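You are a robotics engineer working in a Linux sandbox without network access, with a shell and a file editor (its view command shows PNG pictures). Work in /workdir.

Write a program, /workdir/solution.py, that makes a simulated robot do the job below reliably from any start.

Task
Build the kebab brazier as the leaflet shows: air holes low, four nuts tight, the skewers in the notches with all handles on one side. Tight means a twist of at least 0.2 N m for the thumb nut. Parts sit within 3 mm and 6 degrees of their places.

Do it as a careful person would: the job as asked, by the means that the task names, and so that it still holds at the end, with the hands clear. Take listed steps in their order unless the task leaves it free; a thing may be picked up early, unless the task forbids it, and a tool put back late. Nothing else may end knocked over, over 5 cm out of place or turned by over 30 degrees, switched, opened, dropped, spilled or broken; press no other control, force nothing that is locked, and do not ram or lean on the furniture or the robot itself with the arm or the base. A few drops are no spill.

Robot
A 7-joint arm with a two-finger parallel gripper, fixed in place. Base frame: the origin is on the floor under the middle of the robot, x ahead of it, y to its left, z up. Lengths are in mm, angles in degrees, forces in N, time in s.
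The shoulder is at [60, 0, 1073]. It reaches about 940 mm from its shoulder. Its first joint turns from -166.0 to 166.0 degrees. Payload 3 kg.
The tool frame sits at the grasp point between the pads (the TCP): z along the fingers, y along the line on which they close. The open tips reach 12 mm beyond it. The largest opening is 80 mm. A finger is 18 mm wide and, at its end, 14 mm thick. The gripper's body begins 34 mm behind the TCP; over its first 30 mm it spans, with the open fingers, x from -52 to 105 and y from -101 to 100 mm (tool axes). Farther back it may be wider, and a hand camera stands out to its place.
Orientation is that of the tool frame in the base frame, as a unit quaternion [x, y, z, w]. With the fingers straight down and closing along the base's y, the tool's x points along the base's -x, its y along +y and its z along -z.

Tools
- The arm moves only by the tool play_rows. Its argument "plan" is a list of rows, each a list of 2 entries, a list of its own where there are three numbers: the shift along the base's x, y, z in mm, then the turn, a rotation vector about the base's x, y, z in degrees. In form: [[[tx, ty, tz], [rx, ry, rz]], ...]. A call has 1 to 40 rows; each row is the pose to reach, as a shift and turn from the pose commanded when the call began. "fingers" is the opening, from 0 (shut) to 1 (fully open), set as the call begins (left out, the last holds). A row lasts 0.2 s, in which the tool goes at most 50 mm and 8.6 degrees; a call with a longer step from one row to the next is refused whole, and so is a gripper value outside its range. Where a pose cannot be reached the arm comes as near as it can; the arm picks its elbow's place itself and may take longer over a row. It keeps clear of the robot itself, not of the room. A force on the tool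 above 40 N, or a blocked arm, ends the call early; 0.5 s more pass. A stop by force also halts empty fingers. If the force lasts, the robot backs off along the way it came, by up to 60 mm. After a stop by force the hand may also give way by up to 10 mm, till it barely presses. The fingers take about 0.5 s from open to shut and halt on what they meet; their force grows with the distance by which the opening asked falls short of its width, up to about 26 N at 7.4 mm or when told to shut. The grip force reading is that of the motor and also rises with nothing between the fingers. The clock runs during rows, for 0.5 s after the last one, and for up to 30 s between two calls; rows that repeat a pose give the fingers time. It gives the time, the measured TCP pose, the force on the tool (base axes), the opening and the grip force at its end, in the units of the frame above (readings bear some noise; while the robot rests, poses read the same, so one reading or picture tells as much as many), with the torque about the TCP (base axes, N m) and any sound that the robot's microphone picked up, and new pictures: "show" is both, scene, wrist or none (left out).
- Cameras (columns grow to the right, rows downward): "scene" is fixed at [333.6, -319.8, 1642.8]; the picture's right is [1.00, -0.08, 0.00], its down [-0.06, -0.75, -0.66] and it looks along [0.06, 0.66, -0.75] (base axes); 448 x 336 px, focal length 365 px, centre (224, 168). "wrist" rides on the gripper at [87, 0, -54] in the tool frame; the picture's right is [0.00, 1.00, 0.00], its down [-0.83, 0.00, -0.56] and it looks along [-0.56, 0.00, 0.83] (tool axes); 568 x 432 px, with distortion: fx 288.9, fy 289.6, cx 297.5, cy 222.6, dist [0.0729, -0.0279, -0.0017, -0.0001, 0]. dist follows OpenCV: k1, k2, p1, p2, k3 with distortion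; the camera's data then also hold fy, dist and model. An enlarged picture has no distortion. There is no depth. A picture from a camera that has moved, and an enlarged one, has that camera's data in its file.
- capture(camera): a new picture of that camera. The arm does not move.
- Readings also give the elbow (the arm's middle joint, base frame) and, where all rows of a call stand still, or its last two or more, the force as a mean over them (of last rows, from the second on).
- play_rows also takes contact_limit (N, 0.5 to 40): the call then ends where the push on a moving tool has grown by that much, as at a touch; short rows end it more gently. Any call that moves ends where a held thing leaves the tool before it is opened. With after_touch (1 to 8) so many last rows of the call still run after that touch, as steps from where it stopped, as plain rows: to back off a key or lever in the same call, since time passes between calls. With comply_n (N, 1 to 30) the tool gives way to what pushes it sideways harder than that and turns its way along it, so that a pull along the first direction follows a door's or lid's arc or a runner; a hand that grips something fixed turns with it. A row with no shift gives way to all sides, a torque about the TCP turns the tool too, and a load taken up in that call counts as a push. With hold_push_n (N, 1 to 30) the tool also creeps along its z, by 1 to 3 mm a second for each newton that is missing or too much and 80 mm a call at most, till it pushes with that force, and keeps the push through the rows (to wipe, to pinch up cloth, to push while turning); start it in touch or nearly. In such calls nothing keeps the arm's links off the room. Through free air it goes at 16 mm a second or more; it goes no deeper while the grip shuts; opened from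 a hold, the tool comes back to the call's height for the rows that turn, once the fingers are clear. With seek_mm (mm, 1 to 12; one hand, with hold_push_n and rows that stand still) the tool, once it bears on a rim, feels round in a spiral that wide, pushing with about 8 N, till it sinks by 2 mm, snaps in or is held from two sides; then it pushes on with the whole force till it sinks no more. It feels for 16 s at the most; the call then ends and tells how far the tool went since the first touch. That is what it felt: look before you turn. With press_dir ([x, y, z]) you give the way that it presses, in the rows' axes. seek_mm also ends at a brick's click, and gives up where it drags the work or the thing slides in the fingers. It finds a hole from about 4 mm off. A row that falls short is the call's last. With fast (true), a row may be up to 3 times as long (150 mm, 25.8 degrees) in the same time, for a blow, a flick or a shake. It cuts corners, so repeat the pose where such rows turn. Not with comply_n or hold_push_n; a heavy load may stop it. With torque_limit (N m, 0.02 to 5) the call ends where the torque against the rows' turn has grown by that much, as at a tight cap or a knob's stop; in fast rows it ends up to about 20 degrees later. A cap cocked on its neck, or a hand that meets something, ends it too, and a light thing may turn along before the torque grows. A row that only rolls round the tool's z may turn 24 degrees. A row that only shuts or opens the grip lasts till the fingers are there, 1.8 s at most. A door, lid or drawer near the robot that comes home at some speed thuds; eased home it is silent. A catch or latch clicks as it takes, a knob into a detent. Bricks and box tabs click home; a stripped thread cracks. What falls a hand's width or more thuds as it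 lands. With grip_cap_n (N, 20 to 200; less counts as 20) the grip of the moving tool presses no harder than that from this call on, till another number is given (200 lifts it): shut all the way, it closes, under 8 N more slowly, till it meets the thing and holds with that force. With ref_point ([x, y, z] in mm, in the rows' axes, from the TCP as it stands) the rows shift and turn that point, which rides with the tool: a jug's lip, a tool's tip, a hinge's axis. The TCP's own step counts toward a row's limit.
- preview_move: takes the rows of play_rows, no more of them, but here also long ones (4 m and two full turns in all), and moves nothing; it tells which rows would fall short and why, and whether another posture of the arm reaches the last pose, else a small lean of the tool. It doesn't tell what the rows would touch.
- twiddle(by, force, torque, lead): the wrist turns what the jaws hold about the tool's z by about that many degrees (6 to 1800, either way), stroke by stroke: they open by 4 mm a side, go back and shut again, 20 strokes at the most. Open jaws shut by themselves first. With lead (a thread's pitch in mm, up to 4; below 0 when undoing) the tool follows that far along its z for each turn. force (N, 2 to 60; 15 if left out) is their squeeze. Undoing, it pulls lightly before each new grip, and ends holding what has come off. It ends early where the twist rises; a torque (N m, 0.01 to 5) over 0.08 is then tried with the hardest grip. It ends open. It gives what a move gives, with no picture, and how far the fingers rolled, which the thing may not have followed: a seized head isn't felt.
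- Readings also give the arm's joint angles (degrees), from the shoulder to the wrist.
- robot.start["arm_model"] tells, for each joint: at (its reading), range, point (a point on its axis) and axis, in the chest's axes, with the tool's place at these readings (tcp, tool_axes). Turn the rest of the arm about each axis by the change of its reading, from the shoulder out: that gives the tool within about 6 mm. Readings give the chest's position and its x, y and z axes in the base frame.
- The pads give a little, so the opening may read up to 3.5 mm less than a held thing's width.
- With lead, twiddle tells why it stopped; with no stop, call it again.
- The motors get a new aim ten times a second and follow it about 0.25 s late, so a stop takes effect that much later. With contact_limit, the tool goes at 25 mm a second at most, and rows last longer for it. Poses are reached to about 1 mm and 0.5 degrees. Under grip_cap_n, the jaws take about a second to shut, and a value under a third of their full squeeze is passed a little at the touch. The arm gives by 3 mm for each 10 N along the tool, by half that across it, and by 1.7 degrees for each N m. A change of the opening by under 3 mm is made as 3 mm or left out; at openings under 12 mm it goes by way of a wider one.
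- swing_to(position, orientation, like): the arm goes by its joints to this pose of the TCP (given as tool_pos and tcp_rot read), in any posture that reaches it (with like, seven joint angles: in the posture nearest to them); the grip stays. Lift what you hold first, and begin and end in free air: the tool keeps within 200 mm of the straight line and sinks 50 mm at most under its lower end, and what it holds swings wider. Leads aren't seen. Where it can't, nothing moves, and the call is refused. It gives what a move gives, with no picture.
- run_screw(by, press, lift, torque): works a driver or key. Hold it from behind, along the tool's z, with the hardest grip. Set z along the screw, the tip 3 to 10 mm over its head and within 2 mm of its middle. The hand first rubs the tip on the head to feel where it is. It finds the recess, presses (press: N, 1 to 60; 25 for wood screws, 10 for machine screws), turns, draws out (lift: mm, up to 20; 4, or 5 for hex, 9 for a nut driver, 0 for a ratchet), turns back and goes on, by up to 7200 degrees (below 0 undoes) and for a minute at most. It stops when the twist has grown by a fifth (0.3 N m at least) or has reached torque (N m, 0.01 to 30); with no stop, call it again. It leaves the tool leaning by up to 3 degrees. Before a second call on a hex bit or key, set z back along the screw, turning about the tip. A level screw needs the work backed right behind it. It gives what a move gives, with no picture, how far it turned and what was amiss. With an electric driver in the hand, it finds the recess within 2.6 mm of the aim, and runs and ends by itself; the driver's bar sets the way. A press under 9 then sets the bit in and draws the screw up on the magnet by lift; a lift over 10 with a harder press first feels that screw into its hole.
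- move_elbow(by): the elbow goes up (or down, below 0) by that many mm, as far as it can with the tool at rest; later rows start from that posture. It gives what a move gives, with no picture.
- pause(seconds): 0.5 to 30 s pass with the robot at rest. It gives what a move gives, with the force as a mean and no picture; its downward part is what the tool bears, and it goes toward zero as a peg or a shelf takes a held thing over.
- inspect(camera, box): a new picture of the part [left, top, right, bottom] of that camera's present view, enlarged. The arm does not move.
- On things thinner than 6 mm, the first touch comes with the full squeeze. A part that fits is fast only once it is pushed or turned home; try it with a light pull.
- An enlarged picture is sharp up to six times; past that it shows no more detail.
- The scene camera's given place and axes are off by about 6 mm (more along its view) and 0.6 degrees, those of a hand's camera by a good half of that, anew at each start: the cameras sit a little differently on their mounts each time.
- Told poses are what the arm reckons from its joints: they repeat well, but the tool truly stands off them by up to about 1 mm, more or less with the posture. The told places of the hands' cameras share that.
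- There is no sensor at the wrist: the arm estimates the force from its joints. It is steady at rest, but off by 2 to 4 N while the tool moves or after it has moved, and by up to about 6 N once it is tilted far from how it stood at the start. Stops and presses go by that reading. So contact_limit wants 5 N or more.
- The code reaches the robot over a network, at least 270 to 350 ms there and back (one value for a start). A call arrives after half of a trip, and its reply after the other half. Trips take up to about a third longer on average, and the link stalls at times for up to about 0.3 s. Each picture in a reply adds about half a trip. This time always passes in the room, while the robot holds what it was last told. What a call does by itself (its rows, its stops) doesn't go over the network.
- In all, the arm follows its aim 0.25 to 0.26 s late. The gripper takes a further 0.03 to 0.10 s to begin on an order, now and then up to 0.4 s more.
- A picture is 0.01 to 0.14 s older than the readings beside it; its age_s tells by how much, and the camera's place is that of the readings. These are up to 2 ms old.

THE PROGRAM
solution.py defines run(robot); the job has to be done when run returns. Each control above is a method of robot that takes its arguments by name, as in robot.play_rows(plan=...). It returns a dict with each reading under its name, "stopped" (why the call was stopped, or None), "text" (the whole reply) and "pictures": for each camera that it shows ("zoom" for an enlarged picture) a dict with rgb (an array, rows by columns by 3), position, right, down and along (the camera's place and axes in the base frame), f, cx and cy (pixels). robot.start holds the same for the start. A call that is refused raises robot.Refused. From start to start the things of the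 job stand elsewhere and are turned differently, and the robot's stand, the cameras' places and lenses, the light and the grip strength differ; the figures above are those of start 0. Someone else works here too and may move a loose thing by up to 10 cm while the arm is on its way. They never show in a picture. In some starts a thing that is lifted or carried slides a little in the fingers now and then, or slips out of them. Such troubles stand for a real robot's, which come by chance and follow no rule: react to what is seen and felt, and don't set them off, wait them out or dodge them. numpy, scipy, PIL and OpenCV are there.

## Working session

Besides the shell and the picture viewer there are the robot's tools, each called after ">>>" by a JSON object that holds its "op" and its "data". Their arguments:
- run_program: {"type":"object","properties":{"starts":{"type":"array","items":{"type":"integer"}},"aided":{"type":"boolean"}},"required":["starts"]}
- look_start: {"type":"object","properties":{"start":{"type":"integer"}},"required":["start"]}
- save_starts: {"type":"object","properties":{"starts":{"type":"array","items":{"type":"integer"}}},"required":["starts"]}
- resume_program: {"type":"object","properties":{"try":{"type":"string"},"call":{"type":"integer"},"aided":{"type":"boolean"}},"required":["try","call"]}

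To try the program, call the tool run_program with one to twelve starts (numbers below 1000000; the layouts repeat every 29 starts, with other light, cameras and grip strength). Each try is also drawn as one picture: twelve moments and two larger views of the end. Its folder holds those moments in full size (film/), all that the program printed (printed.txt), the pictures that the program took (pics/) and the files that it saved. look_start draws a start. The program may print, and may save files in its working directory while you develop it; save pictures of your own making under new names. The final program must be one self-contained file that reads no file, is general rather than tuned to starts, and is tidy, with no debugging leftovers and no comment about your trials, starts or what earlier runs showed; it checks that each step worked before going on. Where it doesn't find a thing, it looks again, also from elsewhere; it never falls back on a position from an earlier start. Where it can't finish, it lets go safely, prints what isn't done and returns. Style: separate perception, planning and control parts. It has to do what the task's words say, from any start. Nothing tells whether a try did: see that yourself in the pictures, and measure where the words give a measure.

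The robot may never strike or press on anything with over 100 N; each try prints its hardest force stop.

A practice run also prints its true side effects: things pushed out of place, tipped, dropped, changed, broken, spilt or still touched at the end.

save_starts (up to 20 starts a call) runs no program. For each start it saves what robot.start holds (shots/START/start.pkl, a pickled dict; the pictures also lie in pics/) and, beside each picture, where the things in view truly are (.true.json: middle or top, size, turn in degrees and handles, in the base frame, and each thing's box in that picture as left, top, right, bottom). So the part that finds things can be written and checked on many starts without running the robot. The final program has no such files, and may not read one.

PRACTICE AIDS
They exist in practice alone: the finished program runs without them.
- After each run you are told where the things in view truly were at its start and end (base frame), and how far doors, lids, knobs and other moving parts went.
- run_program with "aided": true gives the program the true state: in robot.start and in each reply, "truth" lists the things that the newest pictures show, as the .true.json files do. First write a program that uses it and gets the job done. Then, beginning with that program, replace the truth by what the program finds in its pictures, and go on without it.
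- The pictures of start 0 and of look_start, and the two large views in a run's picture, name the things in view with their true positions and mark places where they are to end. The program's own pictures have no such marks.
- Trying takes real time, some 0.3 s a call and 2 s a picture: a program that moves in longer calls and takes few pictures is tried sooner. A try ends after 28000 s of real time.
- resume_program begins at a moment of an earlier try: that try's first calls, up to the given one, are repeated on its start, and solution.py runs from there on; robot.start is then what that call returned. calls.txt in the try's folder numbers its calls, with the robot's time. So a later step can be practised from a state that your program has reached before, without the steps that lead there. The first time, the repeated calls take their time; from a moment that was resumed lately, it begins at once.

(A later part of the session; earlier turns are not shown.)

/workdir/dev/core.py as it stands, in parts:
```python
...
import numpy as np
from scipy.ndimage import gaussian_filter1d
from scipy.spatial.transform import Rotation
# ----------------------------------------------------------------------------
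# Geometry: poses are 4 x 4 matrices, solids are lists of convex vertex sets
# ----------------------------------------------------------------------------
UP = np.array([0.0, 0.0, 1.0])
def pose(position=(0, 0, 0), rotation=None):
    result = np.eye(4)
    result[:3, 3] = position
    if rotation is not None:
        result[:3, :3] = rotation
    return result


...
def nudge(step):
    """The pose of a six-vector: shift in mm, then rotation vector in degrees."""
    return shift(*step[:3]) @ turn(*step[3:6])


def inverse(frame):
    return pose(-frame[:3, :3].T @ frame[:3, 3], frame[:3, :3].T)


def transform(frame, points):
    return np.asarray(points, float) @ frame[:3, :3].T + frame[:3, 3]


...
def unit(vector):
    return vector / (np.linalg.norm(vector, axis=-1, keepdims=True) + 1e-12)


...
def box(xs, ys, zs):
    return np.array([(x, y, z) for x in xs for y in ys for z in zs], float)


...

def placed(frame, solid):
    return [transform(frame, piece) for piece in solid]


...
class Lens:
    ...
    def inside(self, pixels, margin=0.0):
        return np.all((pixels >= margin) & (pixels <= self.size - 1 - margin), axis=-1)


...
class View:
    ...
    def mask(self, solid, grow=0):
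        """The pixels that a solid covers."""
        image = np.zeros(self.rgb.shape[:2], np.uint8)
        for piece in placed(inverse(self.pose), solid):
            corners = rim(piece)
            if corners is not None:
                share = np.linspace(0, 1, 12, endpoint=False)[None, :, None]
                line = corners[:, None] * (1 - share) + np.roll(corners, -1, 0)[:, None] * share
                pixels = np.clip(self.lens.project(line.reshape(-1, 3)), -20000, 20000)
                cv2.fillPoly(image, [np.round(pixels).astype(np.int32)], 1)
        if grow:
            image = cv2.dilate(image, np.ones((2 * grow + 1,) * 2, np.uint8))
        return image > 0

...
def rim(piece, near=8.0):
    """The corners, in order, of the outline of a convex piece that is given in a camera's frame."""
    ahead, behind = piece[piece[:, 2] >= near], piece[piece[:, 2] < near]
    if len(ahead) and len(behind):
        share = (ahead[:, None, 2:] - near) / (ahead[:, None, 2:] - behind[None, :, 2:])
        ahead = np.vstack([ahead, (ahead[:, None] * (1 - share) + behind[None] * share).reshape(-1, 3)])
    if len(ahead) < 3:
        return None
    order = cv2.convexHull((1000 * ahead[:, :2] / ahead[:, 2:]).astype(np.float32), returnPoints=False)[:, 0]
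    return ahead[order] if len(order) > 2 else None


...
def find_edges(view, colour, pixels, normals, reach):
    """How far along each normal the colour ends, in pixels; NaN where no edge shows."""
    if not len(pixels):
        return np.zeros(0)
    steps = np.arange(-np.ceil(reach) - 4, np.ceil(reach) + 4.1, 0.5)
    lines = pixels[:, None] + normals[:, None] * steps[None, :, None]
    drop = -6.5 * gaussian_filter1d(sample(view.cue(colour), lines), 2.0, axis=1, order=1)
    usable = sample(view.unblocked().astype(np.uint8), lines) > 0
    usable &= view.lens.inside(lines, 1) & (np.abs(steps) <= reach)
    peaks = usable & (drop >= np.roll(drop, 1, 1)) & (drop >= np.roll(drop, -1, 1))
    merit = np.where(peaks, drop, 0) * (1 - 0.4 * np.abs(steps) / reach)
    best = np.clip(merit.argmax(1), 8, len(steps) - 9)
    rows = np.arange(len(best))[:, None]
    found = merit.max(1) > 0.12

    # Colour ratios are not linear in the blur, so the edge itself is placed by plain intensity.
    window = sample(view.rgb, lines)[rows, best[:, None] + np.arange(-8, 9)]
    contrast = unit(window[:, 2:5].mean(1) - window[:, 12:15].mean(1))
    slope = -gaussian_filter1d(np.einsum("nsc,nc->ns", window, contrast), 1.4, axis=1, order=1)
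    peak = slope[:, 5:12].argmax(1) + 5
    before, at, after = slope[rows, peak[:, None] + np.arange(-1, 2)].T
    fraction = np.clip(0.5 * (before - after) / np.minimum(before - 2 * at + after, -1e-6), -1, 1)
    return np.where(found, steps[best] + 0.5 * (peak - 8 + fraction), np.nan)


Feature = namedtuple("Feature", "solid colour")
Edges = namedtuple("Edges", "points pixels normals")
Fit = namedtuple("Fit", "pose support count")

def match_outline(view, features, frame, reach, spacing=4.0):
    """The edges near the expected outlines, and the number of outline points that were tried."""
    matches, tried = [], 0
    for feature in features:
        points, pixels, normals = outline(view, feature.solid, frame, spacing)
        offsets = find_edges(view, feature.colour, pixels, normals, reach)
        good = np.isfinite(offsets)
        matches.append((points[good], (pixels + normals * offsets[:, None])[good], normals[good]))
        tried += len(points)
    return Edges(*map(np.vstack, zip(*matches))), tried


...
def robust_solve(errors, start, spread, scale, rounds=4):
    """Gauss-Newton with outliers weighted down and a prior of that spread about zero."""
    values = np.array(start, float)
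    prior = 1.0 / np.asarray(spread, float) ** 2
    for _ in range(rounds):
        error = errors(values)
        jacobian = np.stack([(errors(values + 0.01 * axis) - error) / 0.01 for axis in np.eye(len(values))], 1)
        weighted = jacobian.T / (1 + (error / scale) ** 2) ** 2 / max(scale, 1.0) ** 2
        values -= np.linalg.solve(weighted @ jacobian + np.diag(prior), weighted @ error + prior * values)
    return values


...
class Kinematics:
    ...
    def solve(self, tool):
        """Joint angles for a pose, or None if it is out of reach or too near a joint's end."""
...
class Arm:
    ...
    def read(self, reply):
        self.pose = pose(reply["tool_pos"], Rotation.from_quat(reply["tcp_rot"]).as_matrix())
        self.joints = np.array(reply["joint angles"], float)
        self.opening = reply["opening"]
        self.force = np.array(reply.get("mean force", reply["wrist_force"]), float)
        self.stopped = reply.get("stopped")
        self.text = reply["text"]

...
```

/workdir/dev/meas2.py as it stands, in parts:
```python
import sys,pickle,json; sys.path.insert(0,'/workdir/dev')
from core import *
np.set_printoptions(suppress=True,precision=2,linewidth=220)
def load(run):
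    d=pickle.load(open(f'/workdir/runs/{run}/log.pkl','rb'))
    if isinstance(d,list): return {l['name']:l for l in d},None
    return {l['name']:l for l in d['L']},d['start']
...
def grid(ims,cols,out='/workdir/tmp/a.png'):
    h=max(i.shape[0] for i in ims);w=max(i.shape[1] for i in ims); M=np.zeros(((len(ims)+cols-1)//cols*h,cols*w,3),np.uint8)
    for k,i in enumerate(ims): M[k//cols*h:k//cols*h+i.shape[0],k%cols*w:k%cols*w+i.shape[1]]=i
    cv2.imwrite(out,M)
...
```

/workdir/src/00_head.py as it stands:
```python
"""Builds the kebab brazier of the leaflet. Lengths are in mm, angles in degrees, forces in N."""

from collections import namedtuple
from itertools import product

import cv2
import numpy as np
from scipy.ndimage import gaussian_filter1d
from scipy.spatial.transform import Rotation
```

View /workdir/tmp/a.png

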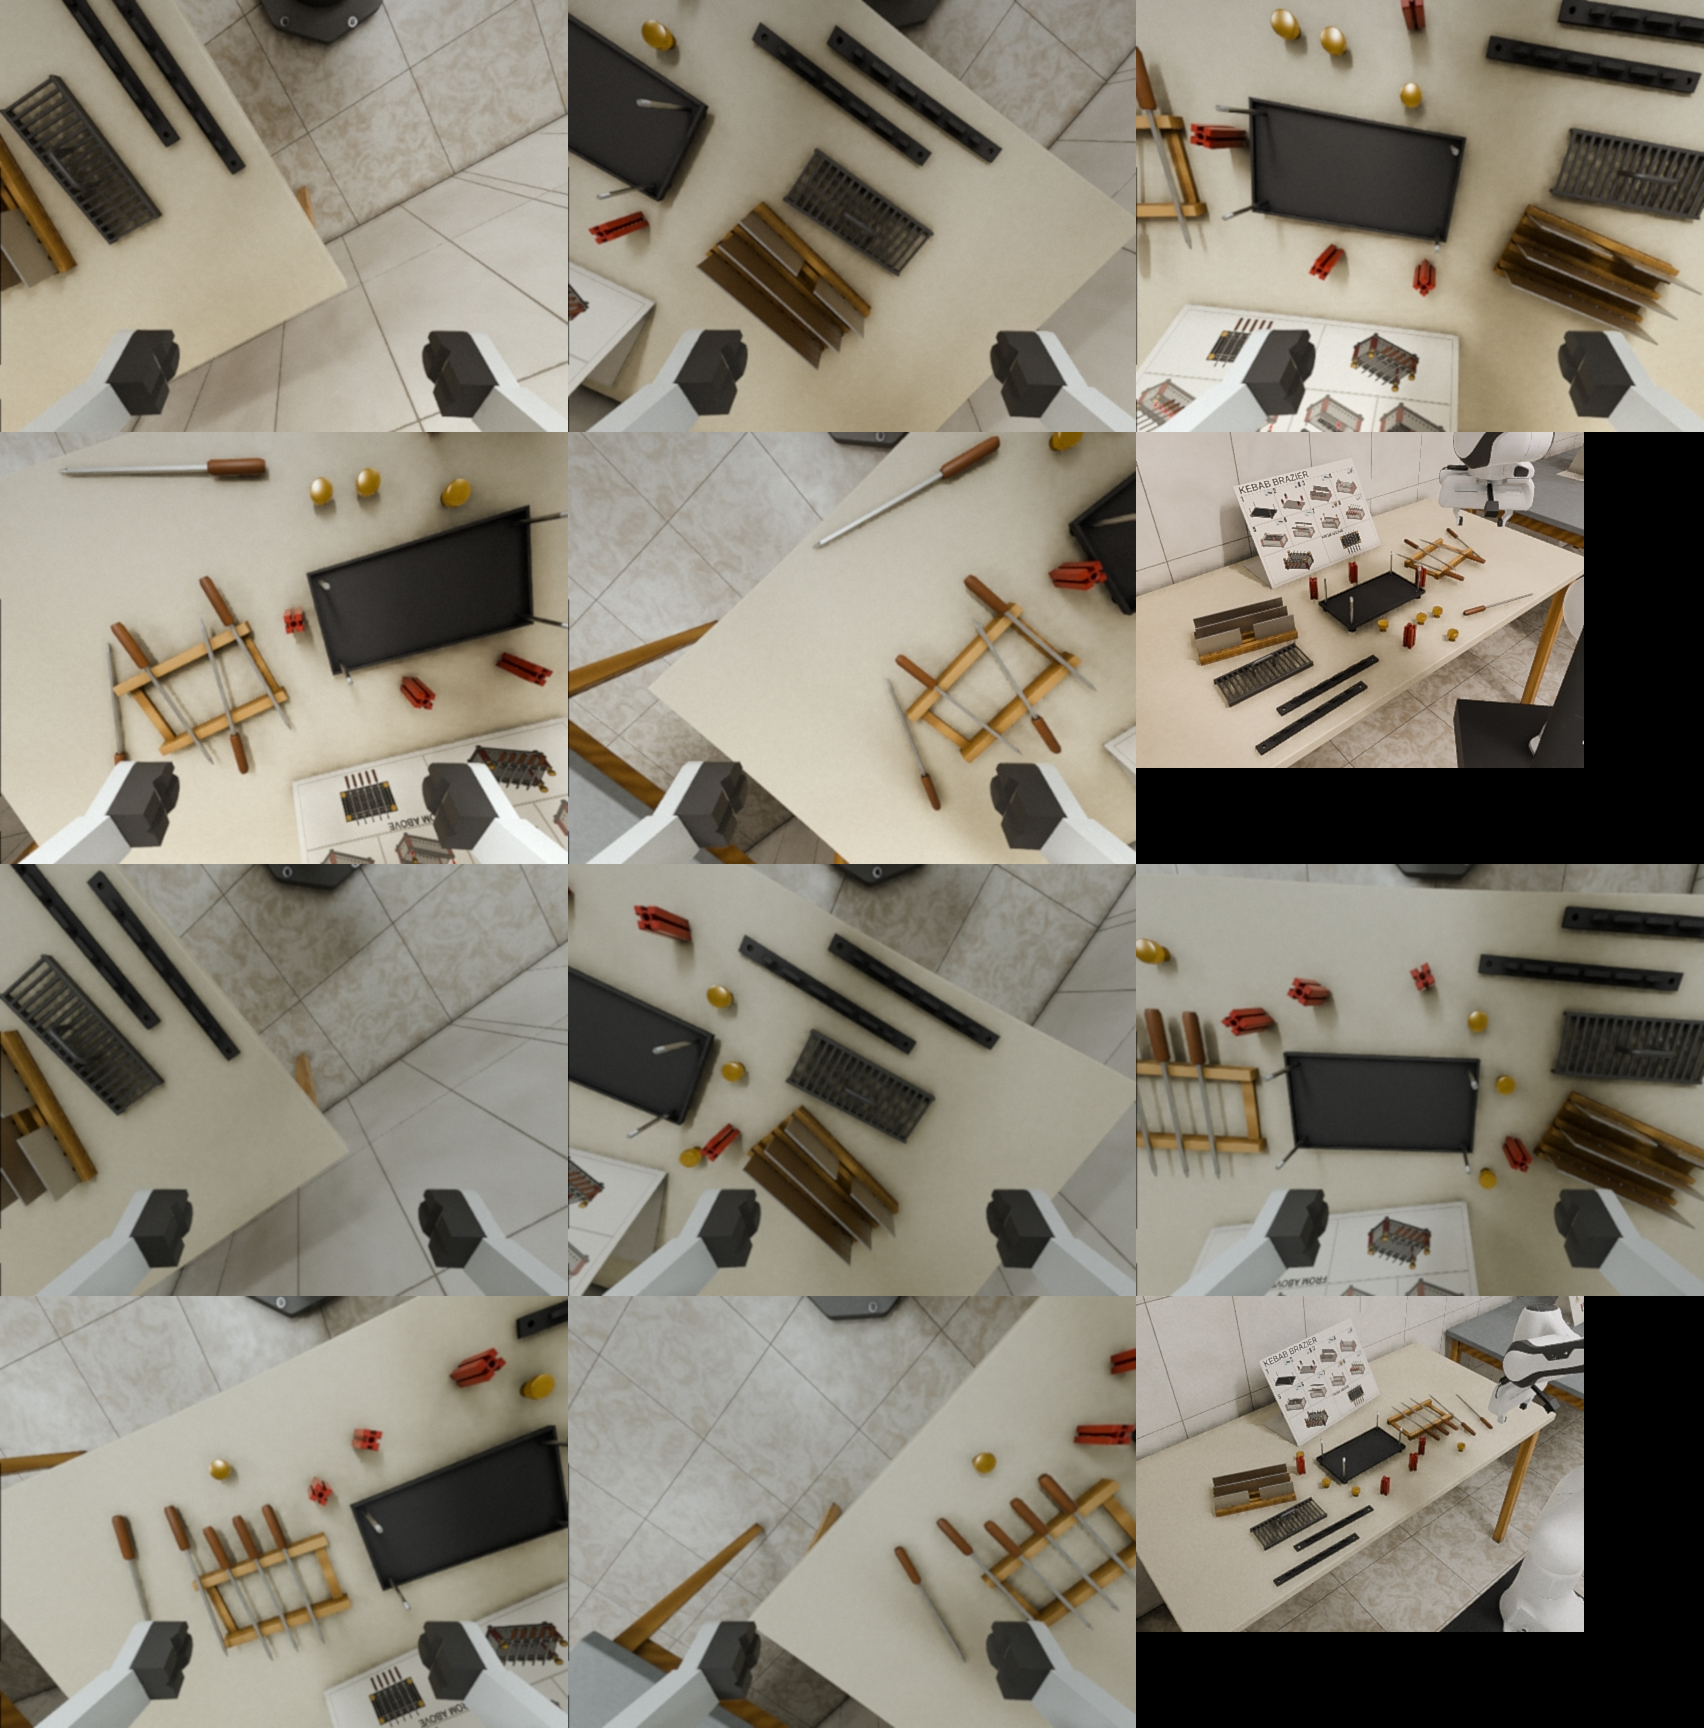

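```bash
cd /workdir && cat > tmp/v2.py <<'E'
import sys,glob; sys.path.insert(0,'/workdir/dev')
from meas2 import *
for s in (3,7):
    D,st=load(f'017_start{s}')
    out=[]
    for n,l in list(D.items())[::4]:
        im=l['pic']['rgb']; out.append((int(np.median(im)),int(np.percentile(im.mean(2),85)),int(im.mean())))
    print(s,out)
for s in (0,1,2,5,7,10,14,15):
    D,st=load(f'008_start{s}')
    p=D['sv0']['pic']
    print(s,[int(np.percentile(l['pic']['rgb'].mean(2),60)) for n,l in D.items() if n[:2] in('sv','ca')],np.median(p['rgb'].reshape(-1,3),0),round(p['f']),round(p['cx']),round(p['cy']),p['dist'][:2], {k for k in p}-{'rgb','f','fy','cx','cy','dist'} if s==0 else '')
tl={}
for f in glob.glob('shots/*/pics/*scene.true.json'):
    for t in json.load(open(f))['things']: tl.setdefault(t['name'],[]).append(t['tilt'])
print({k:dict(zip(*np.unique(v,return_counts=True))) for k,v in tl.items()})
E
python3 tmp/v2.py | sed 's/np.int64//g'
```

```text
3 [(143, 166, 126), (141, 167, 126), (138, 163, 122), (149, 187, 131), (160, 200, 137), (174, 193, 154), (149, 191, 127), (132, 183, 114), (134, 170, 111), (131, 166, 112), (50, 133, 69), (82, 155, 85), (122, 159, 101), (140, 179, 121), (59, 150, 78), (135, 176, 114), (126, 161, 106), (72, 146, 80), (129, 180, 117), (156, 184, 138), (155, 177, 132), (170, 185, 152), (180, 193, 151), (167, 180, 139), (181, 194, 154), (191, 207, 167)]
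7 [(144, 156, 131), (141, 162, 125), (145, 163, 131), (162, 183, 144), (174, 195, 151), (150, 176, 125), (154, 184, 128), (168, 184, 141), (189, 203, 156), (141, 173, 121), (51, 133, 68), (90, 154, 90), (70, 160, 88), (138, 161, 118), (138, 167, 117), (145, 188, 121), (138, 177, 118), (146, 178, 125), (139, 167, 119), (80, 147, 89), (95, 146, 91), (95, 159, 91), (136, 162, 108), (86, 169, 95), (152, 191, 129), (173, 189, 148), (162, 174, 136), (174, 186, 155), (174, 182, 150), (166, 174, 142)]
0 [141, 147, 126, 145, 148, 134, 164, 128, 132, 144, 133] [134. 132. 119.] 289 298 223 [ 0.07 -0.03] {'model', 'along', 'down', 'position', 'age_s', 'right'}
1 [184, 165, 152, 160, 170, 170, 177, 169, 166, 186, 159] [186. 170. 146.] 289 298 223 [ 0.07 -0.03] 
2 [175, 164, 167, 181, 200, 187, 180, 161, 163, 152, 163] [179. 163. 145.] 289 298 223 [ 0.07 -0.03] 
5 [163, 147, 158, 168, 182, 189, 177, 150, 143, 171, 135] [164. 151. 126.] 289 298 223 [ 0.07 -0.03] 
7 [158, 164, 148, 171, 181, 170, 180, 161, 151, 166, 166] [154. 151. 136.] 289 298 223 [ 0.07 -0.03] 
10 [174, 158, 160, 166, 194, 189, 189, 165, 161, 178, 150] [180. 163. 139.] 289 298 223 [ 0.07 -0.03] 
14 [146, 142, 135, 144, 174, 158, 161, 155, 147, 143, 137] [141. 135. 118.] 289 298 223 [ 0.07 -0.03] 
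15 [155, 148, 156, 160, 183, 180, 184, 154, 144, 159, 140] [152. 143. 126.] 289 298 223 [ 0.07 -0.03] 
{'corner post': {(0): (80)}, 'long plate': {(0): (40)}, 'short plate': {(0): (40)}, 'notched rail': {(0): (40)}, 'coal grate': {(0): (20)}, 'short skewer': {(0): (66), (2): (16), (6): (1), (7): (1), (8): (1), (9): (3), (10): (1), (15): (11)}}
```

```bash
cd /workdir && python3 - <<'E'
s=open('src/10_geometry.py').read()
s=s.replace("# Geometry: poses are 4 x 4 matrices, solids are lists of convex vertex sets","# Geometry: poses are 4 x 4 matrices, shapes are lists of convex vertex sets")
s=s[:s.index('def placed(frame, solid):')]
s+='''def placed(frame, shape):
    return [transform(frame, piece) for piece in shape]


def both(value):
    return (-value, value)


def spaced(low, high, step):
    return np.linspace(low, high, int(np.ceil(abs(high - low) / step - 1e-6)) + 1)


def border(half_x, half_y, z, step):
    """Points round a rectangle."""
    return np.vstack([box(spaced(-half_x, half_x, step), both(half_y), [z]),
                      box(both(half_x), spaced(-half_y, half_y, step), [z])])


class Solid:
    """A union of boxes, for telling what touches and what hides a point."""

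    def __init__(self, frames, halves):
        self.frames = np.reshape(frames, (-1, 4, 4))
        self.halves = np.reshape(halves, (-1, 3))

    @classmethod
    def of(cls, *extents):
        extents = np.array(extents, float)
        return cls([pose(extent.mean(1)) for extent in extents], np.ptp(extents, axis=2) / 2)

    @classmethod
    def union(cls, solids):
        solids = [cls([], []), *solids]
        return cls(np.vstack([solid.frames for solid in solids]), np.vstack([solid.halves for solid in solids]))

    def __add__(self, other):
        return Solid.union([self, other])

    def at(self, frame):
        return Solid(frame @ self.frames, self.halves)

    def local(self, points):
        return (np.reshape(points, (1, -1, 3)) - self.frames[:, None, :3, 3]) @ self.frames[:, :3, :3]

    def corners(self):
        return [transform(frame, box(*map(both, half))) for frame, half in zip(self.frames, self.halves)]

    def skin(self, step):
        """Points all over the surface."""
        points = []
        for frame, half in zip(self.frames, self.halves):
            lines = [spaced(-size, size, step) for size in half]
            for axis in range(3):
                points.append(transform(frame, box(*lines[:axis], both(half[axis]), *lines[axis + 1:])))
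        return np.unique(np.round(np.vstack(points), 2), axis=0)

    def gap(self, points):
        """The least distance to any of the points; below 0 if one lies inside."""
        beyond = np.abs(self.local(points)) - self.halves[:, None]
        gaps = np.linalg.norm(np.maximum(beyond, 0), axis=2) + np.minimum(beyond.max(2), 0)
        return float(gaps.min(initial=np.inf))

    def hides(self, eye, points, margin=0.0):
        start = self.local(eye)
        way = self.local(points) - start + 1e-9
        reach = (self.halves[:, None] + margin) / np.abs(way)
        enter, leave = (-start / way - reach).max(2), (-start / way + reach).min(2)
        return np.any((enter < leave) & (enter < 1) & (leave > 0), axis=0)


NOTHING = Solid.union([])
'''
open('src/10_geometry.py','w').write(s)
E
cat > src/15_colours.py <<'E'
# ----------------------------------------------------------------------------
# Colours, in pictures that are balanced to make the table a neutral 1
# ----------------------------------------------------------------------------

Colour = namedtuple("Colour", "likeness contrast")


def ramp(value, none, full):
    return np.clip((value - none) / (full - none), 0, 1)


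def excess(rgb, first, second):
    return (rgb[..., first] - rgb[..., second]) / (rgb[..., first] + rgb[..., second] + 0.08)


def tinted(rgb, lowest, highest, strength):
    """Likeness to a warm colour whose hue (0 red, 90 yellow) lies in a range."""
    reddish, yellowish = excess(rgb, 0, 1), excess(rgb, 1, 2)
    hue = np.degrees(np.arctan2(yellowish, reddish))
    return (ramp(np.hypot(reddish, yellowish), 0.6 * strength, strength)
            * ramp(hue, lowest - 4, lowest + 4) * ramp(hue, highest + 4, highest - 4))


def darkness(rgb):
    return -np.log(rgb.mean(-1) + 0.05) / 1.4


BLACK = Colour(lambda rgb: ramp(rgb.mean(-1), 0.62, 0.45) * ramp(excess(rgb, 0, 2), 0.15, 0.05), darkness)
INK = Colour(lambda rgb: ramp(rgb.mean(-1), 0.75, 0.5), darkness)
RED = Colour(lambda rgb: tinted(rgb, -40, 30, 0.3), lambda rgb: 2 * excess(rgb, 0, 1))
BROWN = Colour(lambda rgb: tinted(rgb, 33, 60, 0.2), lambda rgb: 2.5 * excess(rgb, 0, 1) + 0.5 * darkness(rgb))
WOOD = Colour(lambda rgb: tinted(rgb, 58, 80, 0.16), lambda rgb: 1.8 * excess(rgb, 0, 2))
BRASS = Colour(lambda rgb: tinted(rgb, 75, 100, 0.25), lambda rgb: 1.5 * excess(rgb, 1, 2))
MIRROR = Colour(None, None)
E
cat > src/30_camera.py <<'E'
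# ----------------------------------------------------------------------------
# Perception: pictures, and the fit of a known shape to its outline in them
# ----------------------------------------------------------------------------

class View:
    """A straightened, balanced picture with its camera's pose and what of the hand is in the way."""

    def __init__(self, picture, correction=np.eye(4), balance=np.ones(3), hand=NOTHING):
        self.focal = np.array([picture["f"], picture.get("fy", picture["f"])], float)
        self.centre = np.array([picture["cx"], picture["cy"]], float) - 0.5
        self.size = np.array(picture["rgb"].shape[1::-1])
        self.matrix = np.r_[np.c_[np.diag(self.focal), self.centre], [UP]]
        columns, rows = cv2.initUndistortRectifyMap(self.matrix, np.array(picture.get("dist", np.zeros(5)), float),
                                                    None, self.matrix, tuple(self.size), cv2.CV_32FC1)
        straight = cv2.remap(picture["rgb"], columns, rows, cv2.INTER_CUBIC, borderMode=cv2.BORDER_REPLICATE)
        self.rgb = straight.astype(np.float32) * np.float32(balance)
        self.valid = (columns > 1) & (columns < self.size[0] - 2) & (rows > 1) & (rows < self.size[1] - 2)
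        left, _, right = np.linalg.svd(np.array([picture["right"], picture["down"], picture["along"]], float).T)
        self.told = pose(picture["position"], left @ right)
        self.pose = self.told @ correction
        self.hand = hand
        self.cues = {}

    @property
    def position(self):
        return self.pose[:3, 3]

    def cue(self, measure):
        if measure not in self.cues:
            self.cues[measure] = measure(cv2.GaussianBlur(self.rgb, (0, 0), 0.7)).astype(np.float32)
        return self.cues[measure]

    def pixels(self, local):
        return local[..., :2] / np.maximum(local[..., 2:], 1e-3) * self.focal + self.centre

    def project(self, points):
        return self.pixels(transform(inverse(self.pose), points))

    def rays(self, pixels):
        """Directions in the camera's frame, 1 deep."""
        return np.c_[(np.reshape(pixels, (-1, 2)) - self.centre) / self.focal, np.ones(np.size(pixels) // 2)]

    def at_height(self, pixels, height):
        rays = self.rays(pixels) @ self.pose[:3, :3].T
        return self.position + rays * ((height - self.position[2]) / np.minimum(rays[:, 2], -1e-3))[:, None]

    def pixel_size(self, point):
        return float(np.linalg.norm(point - self.position) / self.focal[0])

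    def mask(self, solid):
        """The pixels that a solid covers."""
        image = np.zeros(self.rgb.shape[:2], np.uint8)
        for corners in map(rim, solid.at(inverse(self.pose)).corners()):
            if corners is not None:
                cv2.fillConvexPoly(image, np.round(np.clip(self.pixels(corners), -3e4, 3e4)).astype(np.int32), 1)
        return image

    def clear(self):
        """1 where the picture shows the room, 0 where it shows the hand or nothing."""
        if "clear" not in self.cues:
            blocked = cv2.dilate(self.mask(self.hand), np.ones((5, 5), np.uint8)) > 0
            self.cues["clear"] = (self.valid & ~blocked).astype(np.float32)
        return self.cues["clear"]


def sample(image, pixels):
    """Interpolated values at pixels; 0 outside of the picture."""
    pixels = np.atleast_2d(np.float32(np.clip(pixels, -100, 1e4)))
    if not pixels.size:
        return np.zeros(pixels.shape[:-1] + image.shape[2:])
    values = cv2.remap(image, pixels.reshape(len(pixels), -1, 2), None, cv2.INTER_LINEAR)
    return values.reshape(pixels.shape[:-1] + image.shape[2:])


def rim(piece, near=8.0):
    """The corners, in order, of the outline of a convex piece that is given in a camera's frame."""
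    ahead, behind = piece[piece[:, 2] >= near], piece[piece[:, 2] < near]
    if len(ahead) and len(behind):
        share = (ahead[:, None, 2:] - near) / (ahead[:, None, 2:] - behind[None, :, 2:])
        ahead = np.vstack([ahead, (ahead[:, None] * (1 - share) + behind[None] * share).reshape(-1, 3)])
    if len(ahead) < 3:
        return None
    order = cv2.convexHull((1000 * ahead[:, :2] / ahead[:, 2:]).astype(np.float32), returnPoints=False)[:, 0]
    return ahead[order] if len(order) > 2 else None


def outline(view, shape, frame, others=NOTHING, spacing=4.0):
    """Points of a shape's visible outline (in its own frame), their pixels and outward normals."""
    to_camera = inverse(view.pose) @ frame
    rims = [corners for corners in map(rim, placed(to_camera, shape)) if corners is not None]
    flats = [view.pixels(corners) for corners in rims]
    sides = [np.roll(flat, -1, 0) - flat for flat in flats]
    outwards = [unit(np.c_[side[:, 1], -side[:, 0]]) for side in sides]
    points, normals, owners = [np.zeros((0, 3))], [np.zeros((0, 2))], [np.zeros(0)]
    for index, (corners, side) in enumerate(zip(rims, sides)):
        run = np.r_[0, np.cumsum(np.linalg.norm(side, axis=1))]
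        marks = np.arange(min(spacing, run[-1]) / 2, run[-1], spacing)
        first = np.clip(np.searchsorted(run, marks) - 1, 0, None)
        start, end = corners[first], np.roll(corners, -1, 0)[first]
        share = ((marks - run[first]) / np.diff(run)[first])[:, None]
        share = share / end[:, 2:] / (share / end[:, 2:] + (1 - share) / start[:, 2:])
        points.append(start + (end - start) * share)
        normals.append(outwards[index][first])
        owners.append(np.full(len(marks), index))
    points, normals, owners = map(np.concatenate, (points, normals, owners))
    pixels = view.pixels(points)
    keep = sample(view.clear(), pixels[:, None] + normals[:, None] * [[-3], [3]]).min(1, initial=1) > 0.99
    for index, (flat, outward) in enumerate(zip(flats, outwards)):
        keep &= (owners == index) | np.any((pixels + 2.5 * normals) @ outward.T > np.sum(flat * outward, 1), axis=1)
    keep[keep] = ~others.hides(view.position, transform(view.pose, points[keep]), 1.0)
    return transform(inverse(to_camera), points[keep]), pixels[keep], normals[keep]


def find_edges(view, colour, pixels, normals, reach):
    """How far along each normal the colour ends, in pixels; NaN where no edge shows."""
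    if not len(pixels):
        return np.zeros(0)
    steps = np.arange(-np.ceil(reach) - 4, np.ceil(reach) + 4.1, 0.5)
    lines = pixels[:, None] + normals[:, None] * steps[None, :, None]
    if colour is MIRROR:
        slopes = gaussian_filter1d(sample(view.cue(logarithm), lines), 2.0, axis=1, order=1)
        drop = 7.0 * np.linalg.norm(slopes + 1.5 * (slopes - slopes.mean(2, keepdims=True)), axis=2)
    else:
        drop = -6.5 * gaussian_filter1d(sample(view.cue(colour.contrast), lines), 2.0, axis=1, order=1)
    usable = minimum_filter1d(sample(view.clear(), lines), 9, axis=1) > 0.99
    peaks = usable & (np.abs(steps) <= reach) & (drop >= np.roll(drop, 1, 1)) & (drop >= np.roll(drop, -1, 1))
    merit = np.where(peaks, drop, 0) * (1 - 0.4 * np.abs(steps) / reach)
    best = np.clip(merit.argmax(1), 8, len(steps) - 9)
    rows = np.arange(len(best))[:, None]
    found = merit.max(1) > 0.12

    # Colour ratios are not linear in the blur, so the edge itself is placed by plain intensity.
    window = sample(view.rgb, lines)[rows, best[:, None] + np.arange(-8, 9)]
    contrast = unit(window[:, 2:5].mean(1) - window[:, 12:15].mean(1))
    slope = -gaussian_filter1d(np.einsum("nsc,nc->ns", window, contrast), 1.4, axis=1, order=1)
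    peak = slope[:, 5:12].argmax(1) + 5
    before, at, after = slope[rows, peak[:, None] + np.arange(-1, 2)].T
    fraction = np.clip(0.5 * (before - after) / np.minimum(before - 2 * at + after, -1e-6), -1, 1)
    return np.where(found, steps[best] + 0.5 * (peak - 8 + fraction), np.nan)


Edges = namedtuple("Edges", "points pixels normals")
Fit = namedtuple("Fit", "pose support count")


def match_outline(view, features, frame, reach, others=NOTHING):
    """The edges near the expected outlines, and the number of outline points that were tried."""
    matches, tried = [], 0
    for feature in features:
        points, pixels, normals = outline(view, feature.shape, frame, others)
        offsets = find_edges(view, feature.colour, pixels, normals, reach)
        good = np.isfinite(offsets)
        matches.append((points[good], (pixels + normals * offsets[:, None])[good], normals[good]))
        tried += len(points)
    return Edges(*map(np.vstack, zip(*matches))), tried


def edge_errors(view, to_camera, edges):
    return np.sum((view.pixels(transform(to_camera, edges.points)) - edges.pixels) * edges.normals, axis=1)


def robust_solve(errors, start, spread, scale, rounds=4):
    """Gauss-Newton with outliers weighted down and a prior of that spread about zero."""
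    values = np.array(start, float)
    prior = 1.0 / np.asarray(spread, float) ** 2
    error = errors(values)
    jacobian = np.stack([(errors(values + 0.01 * axis) - error) / 0.01 for axis in np.eye(len(values))], 1)
    for _ in range(rounds):
        weighted = jacobian.T / (1 + (error / scale) ** 2) ** 2 / max(scale, 1.0) ** 2
        values -= np.linalg.solve(weighted @ jacobian + np.diag(prior), weighted @ error + prior * values)
        error = errors(values)
    return values


def fit_pose(views, features, guess, spread, search, pivot=np.eye(4), others=NOTHING):
    """Refine a thing's pose from its outlines.

    spread is the expected error of the guess along and about the axes of pivot (a frame on the
    thing), 0 where it is exact. search is how far off, in mm, the outline may lie at first.
    """
    spread = np.asarray(spread, float)
    free = spread > 0

    def moved(values):
        step = np.zeros(6)
        step[free] = values
        return guess @ pivot @ nudge(step) @ inverse(pivot)

    def errors(values):
        frame = moved(values)
        return np.concatenate([edge_errors(view, camera @ frame, edges)
                               for view, camera, (edges, _) in zip(views, cameras, matches)])

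    cameras = [inverse(view.pose) for view in views]
    grains = [view.pixel_size(transform(guess, pivot[:3, 3])) for view in views]
    finest = min(grains, default=1.0)
    values = np.zeros(free.sum())
    for reach in np.geomspace(max(search / finest, 3.0), 2.5, 2 + int(np.log2(1 + search / finest))):
        matches = [match_outline(view, features, moved(values), max(reach * finest / grain, 2.5), others)
                   for view, grain in zip(views, grains)]
        if sum(len(edges.points) for edges, _ in matches) < 6:
            return Fit(guess, 0.0, 0)
        values = robust_solve(errors, values, spread[free], max(0.55 * reach, 0.8))
    count = int(np.sum(np.abs(errors(values)) < max(1.2, 0.25 / finest)))
    return Fit(moved(values), count / sum(tried for _, tried in matches), count)
E
sed -i 's/from scipy.ndimage import gaussian_filter1d/from scipy.ndimage import gaussian_filter1d, minimum_filter1d/' src/00_head.py
python3 - <<'E'
s=open('/workdir/src/15_colours.py').read()
s=s.replace('''def darkness(rgb):
    return -np.log(rgb.mean(-1) + 0.05) / 1.4
''','''def logarithm(rgb):
    return np.log(np.maximum(rgb, 0) + 0.05)


def darkness(rgb):
    return -logarithm(rgb.mean(-1)) / 1.4
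''')
open('/workdir/src/15_colours.py','w').write(s)
E
cp dev/core.py dev/core_old.py; sed -i 's/^from core import/from core_old import/' dev/meas2.py
cat > tmp/v3.py <<'E'
import sys; sys.path.insert(0,'/workdir/dev')
from meas2 import *
import glob
print(open('/workdir/tmp/m7.py').read()[:1500])
E
python3 tmp/v3.py
```

```text
import sys; sys.path.insert(0,'/workdir/dev')
from meas2 import *
HE=pickle.load(open('/workdir/tmp/HE2.pkl','rb'))
D={}
for r in('004_start0','005_start0','006_start0'): D.update(load(r)[0])
he=nudge(HE[0][0]); V=lambda n:View(D[n]['pic'],he)
ims=[]
def show(vs,prims): ims.extend(draw(v,prims) for v in vs)
def mk(vs,k):
    P=[v.pose.copy() for v in vs]
    def f(x):
        for i,v in enumerate(vs[1:]): v.pose=shift(*x[k+3*i:k+3*i+3])@P[i+1]
    return f
vs=[V('post_d'),V('post_b')]
def post(x): return placed(level_pose(*x[:4]),[np.vstack([box((x[4],11),(x[4],11),(0,62-x[6])),box((x[4]+x[5],11-x[5]),(x[4]+x[5],11-x[5]),(62,))])*[a,b,1] for a in(-1,1) for b in(-1,1)]+[lathe((x[7],0),(x[7],x[8]))])
x=gfit([(v,red,post) for v in vs],[286.3,336.2,740,-158,2.5,1.3,9,6,61,0,0,0],[2,2,2,2,1,1,2,1,2,2,2,2],mk(vs,9),rngs=(10,5,3,2.5)); print('post',x); show(vs[:1],post(x))
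vs=[V(n) for n in('rail_a','rail_b','rail_c','rail_d','rl_b')]
def rail(x):
    c=[(-x[5]*2-x[10],-x[5]*2-x[6]/2)]+[(x[5]*k+x[6]/2,x[5]*(k+1)-x[6]/2) for k in range(-2,2)]+[(x[5]*2+x[6]/2,x[5]*2+x[10])]
    return placed(level_pose(*x[:4]),[box((-127,127),(-11,11),(0,x[4]))]+[np.vstack([box((a,b),(-x[7],x[7]),(x[4],x[8])),box((a+x[9],b-x[9]),(-x[7]+x[11],x[7]-x[11]),(18,))]) for a,b in c])
for grp in ((0,),(1,2),(3,),(4,)):
    x=gfit([(vs[i],dark,rail) for i in grp],[3.5,521,740,-48,6,38,7,3,13,4,22,0],[3,3,.01,2,.01,1,1,1,2,2,3,.01],rngs=(30,20,12,8,5,3,2.5),step=2); print('rail',x[:12])
    if grp==(1,2):
     
```

```bash
cd /workdir && ls src && wc -l src/* && cat > tmp/v3.py <<'E'
import sys; sys.path.insert(0,'/workdir/dev')
from meas2 import *
# rectify the leaflet from the calibration views
ims=[]
HE=pickle.load(open('/workdir/tmp/HE2.pkl','rb'))
for s in (5,10):
    D,st=load(f'008_start{s}')
    ims+=[D[n]['pic']['rgb'][...,::-1] for n in ('cal0','cal2','cal3')]
grid(ims,3)
E
python3 tmp/v3.py
```

```text
00_head.py
10_geometry.py
15_colours.py
30_camera.py
50_kinematics.py
70_arm.py
    9 src/00_head.py
  170 src/10_geometry.py
   38 src/15_colours.py
  205 src/30_camera.py
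   67 src/50_kinematics.py
   53 src/70_arm.py
  542 total
```

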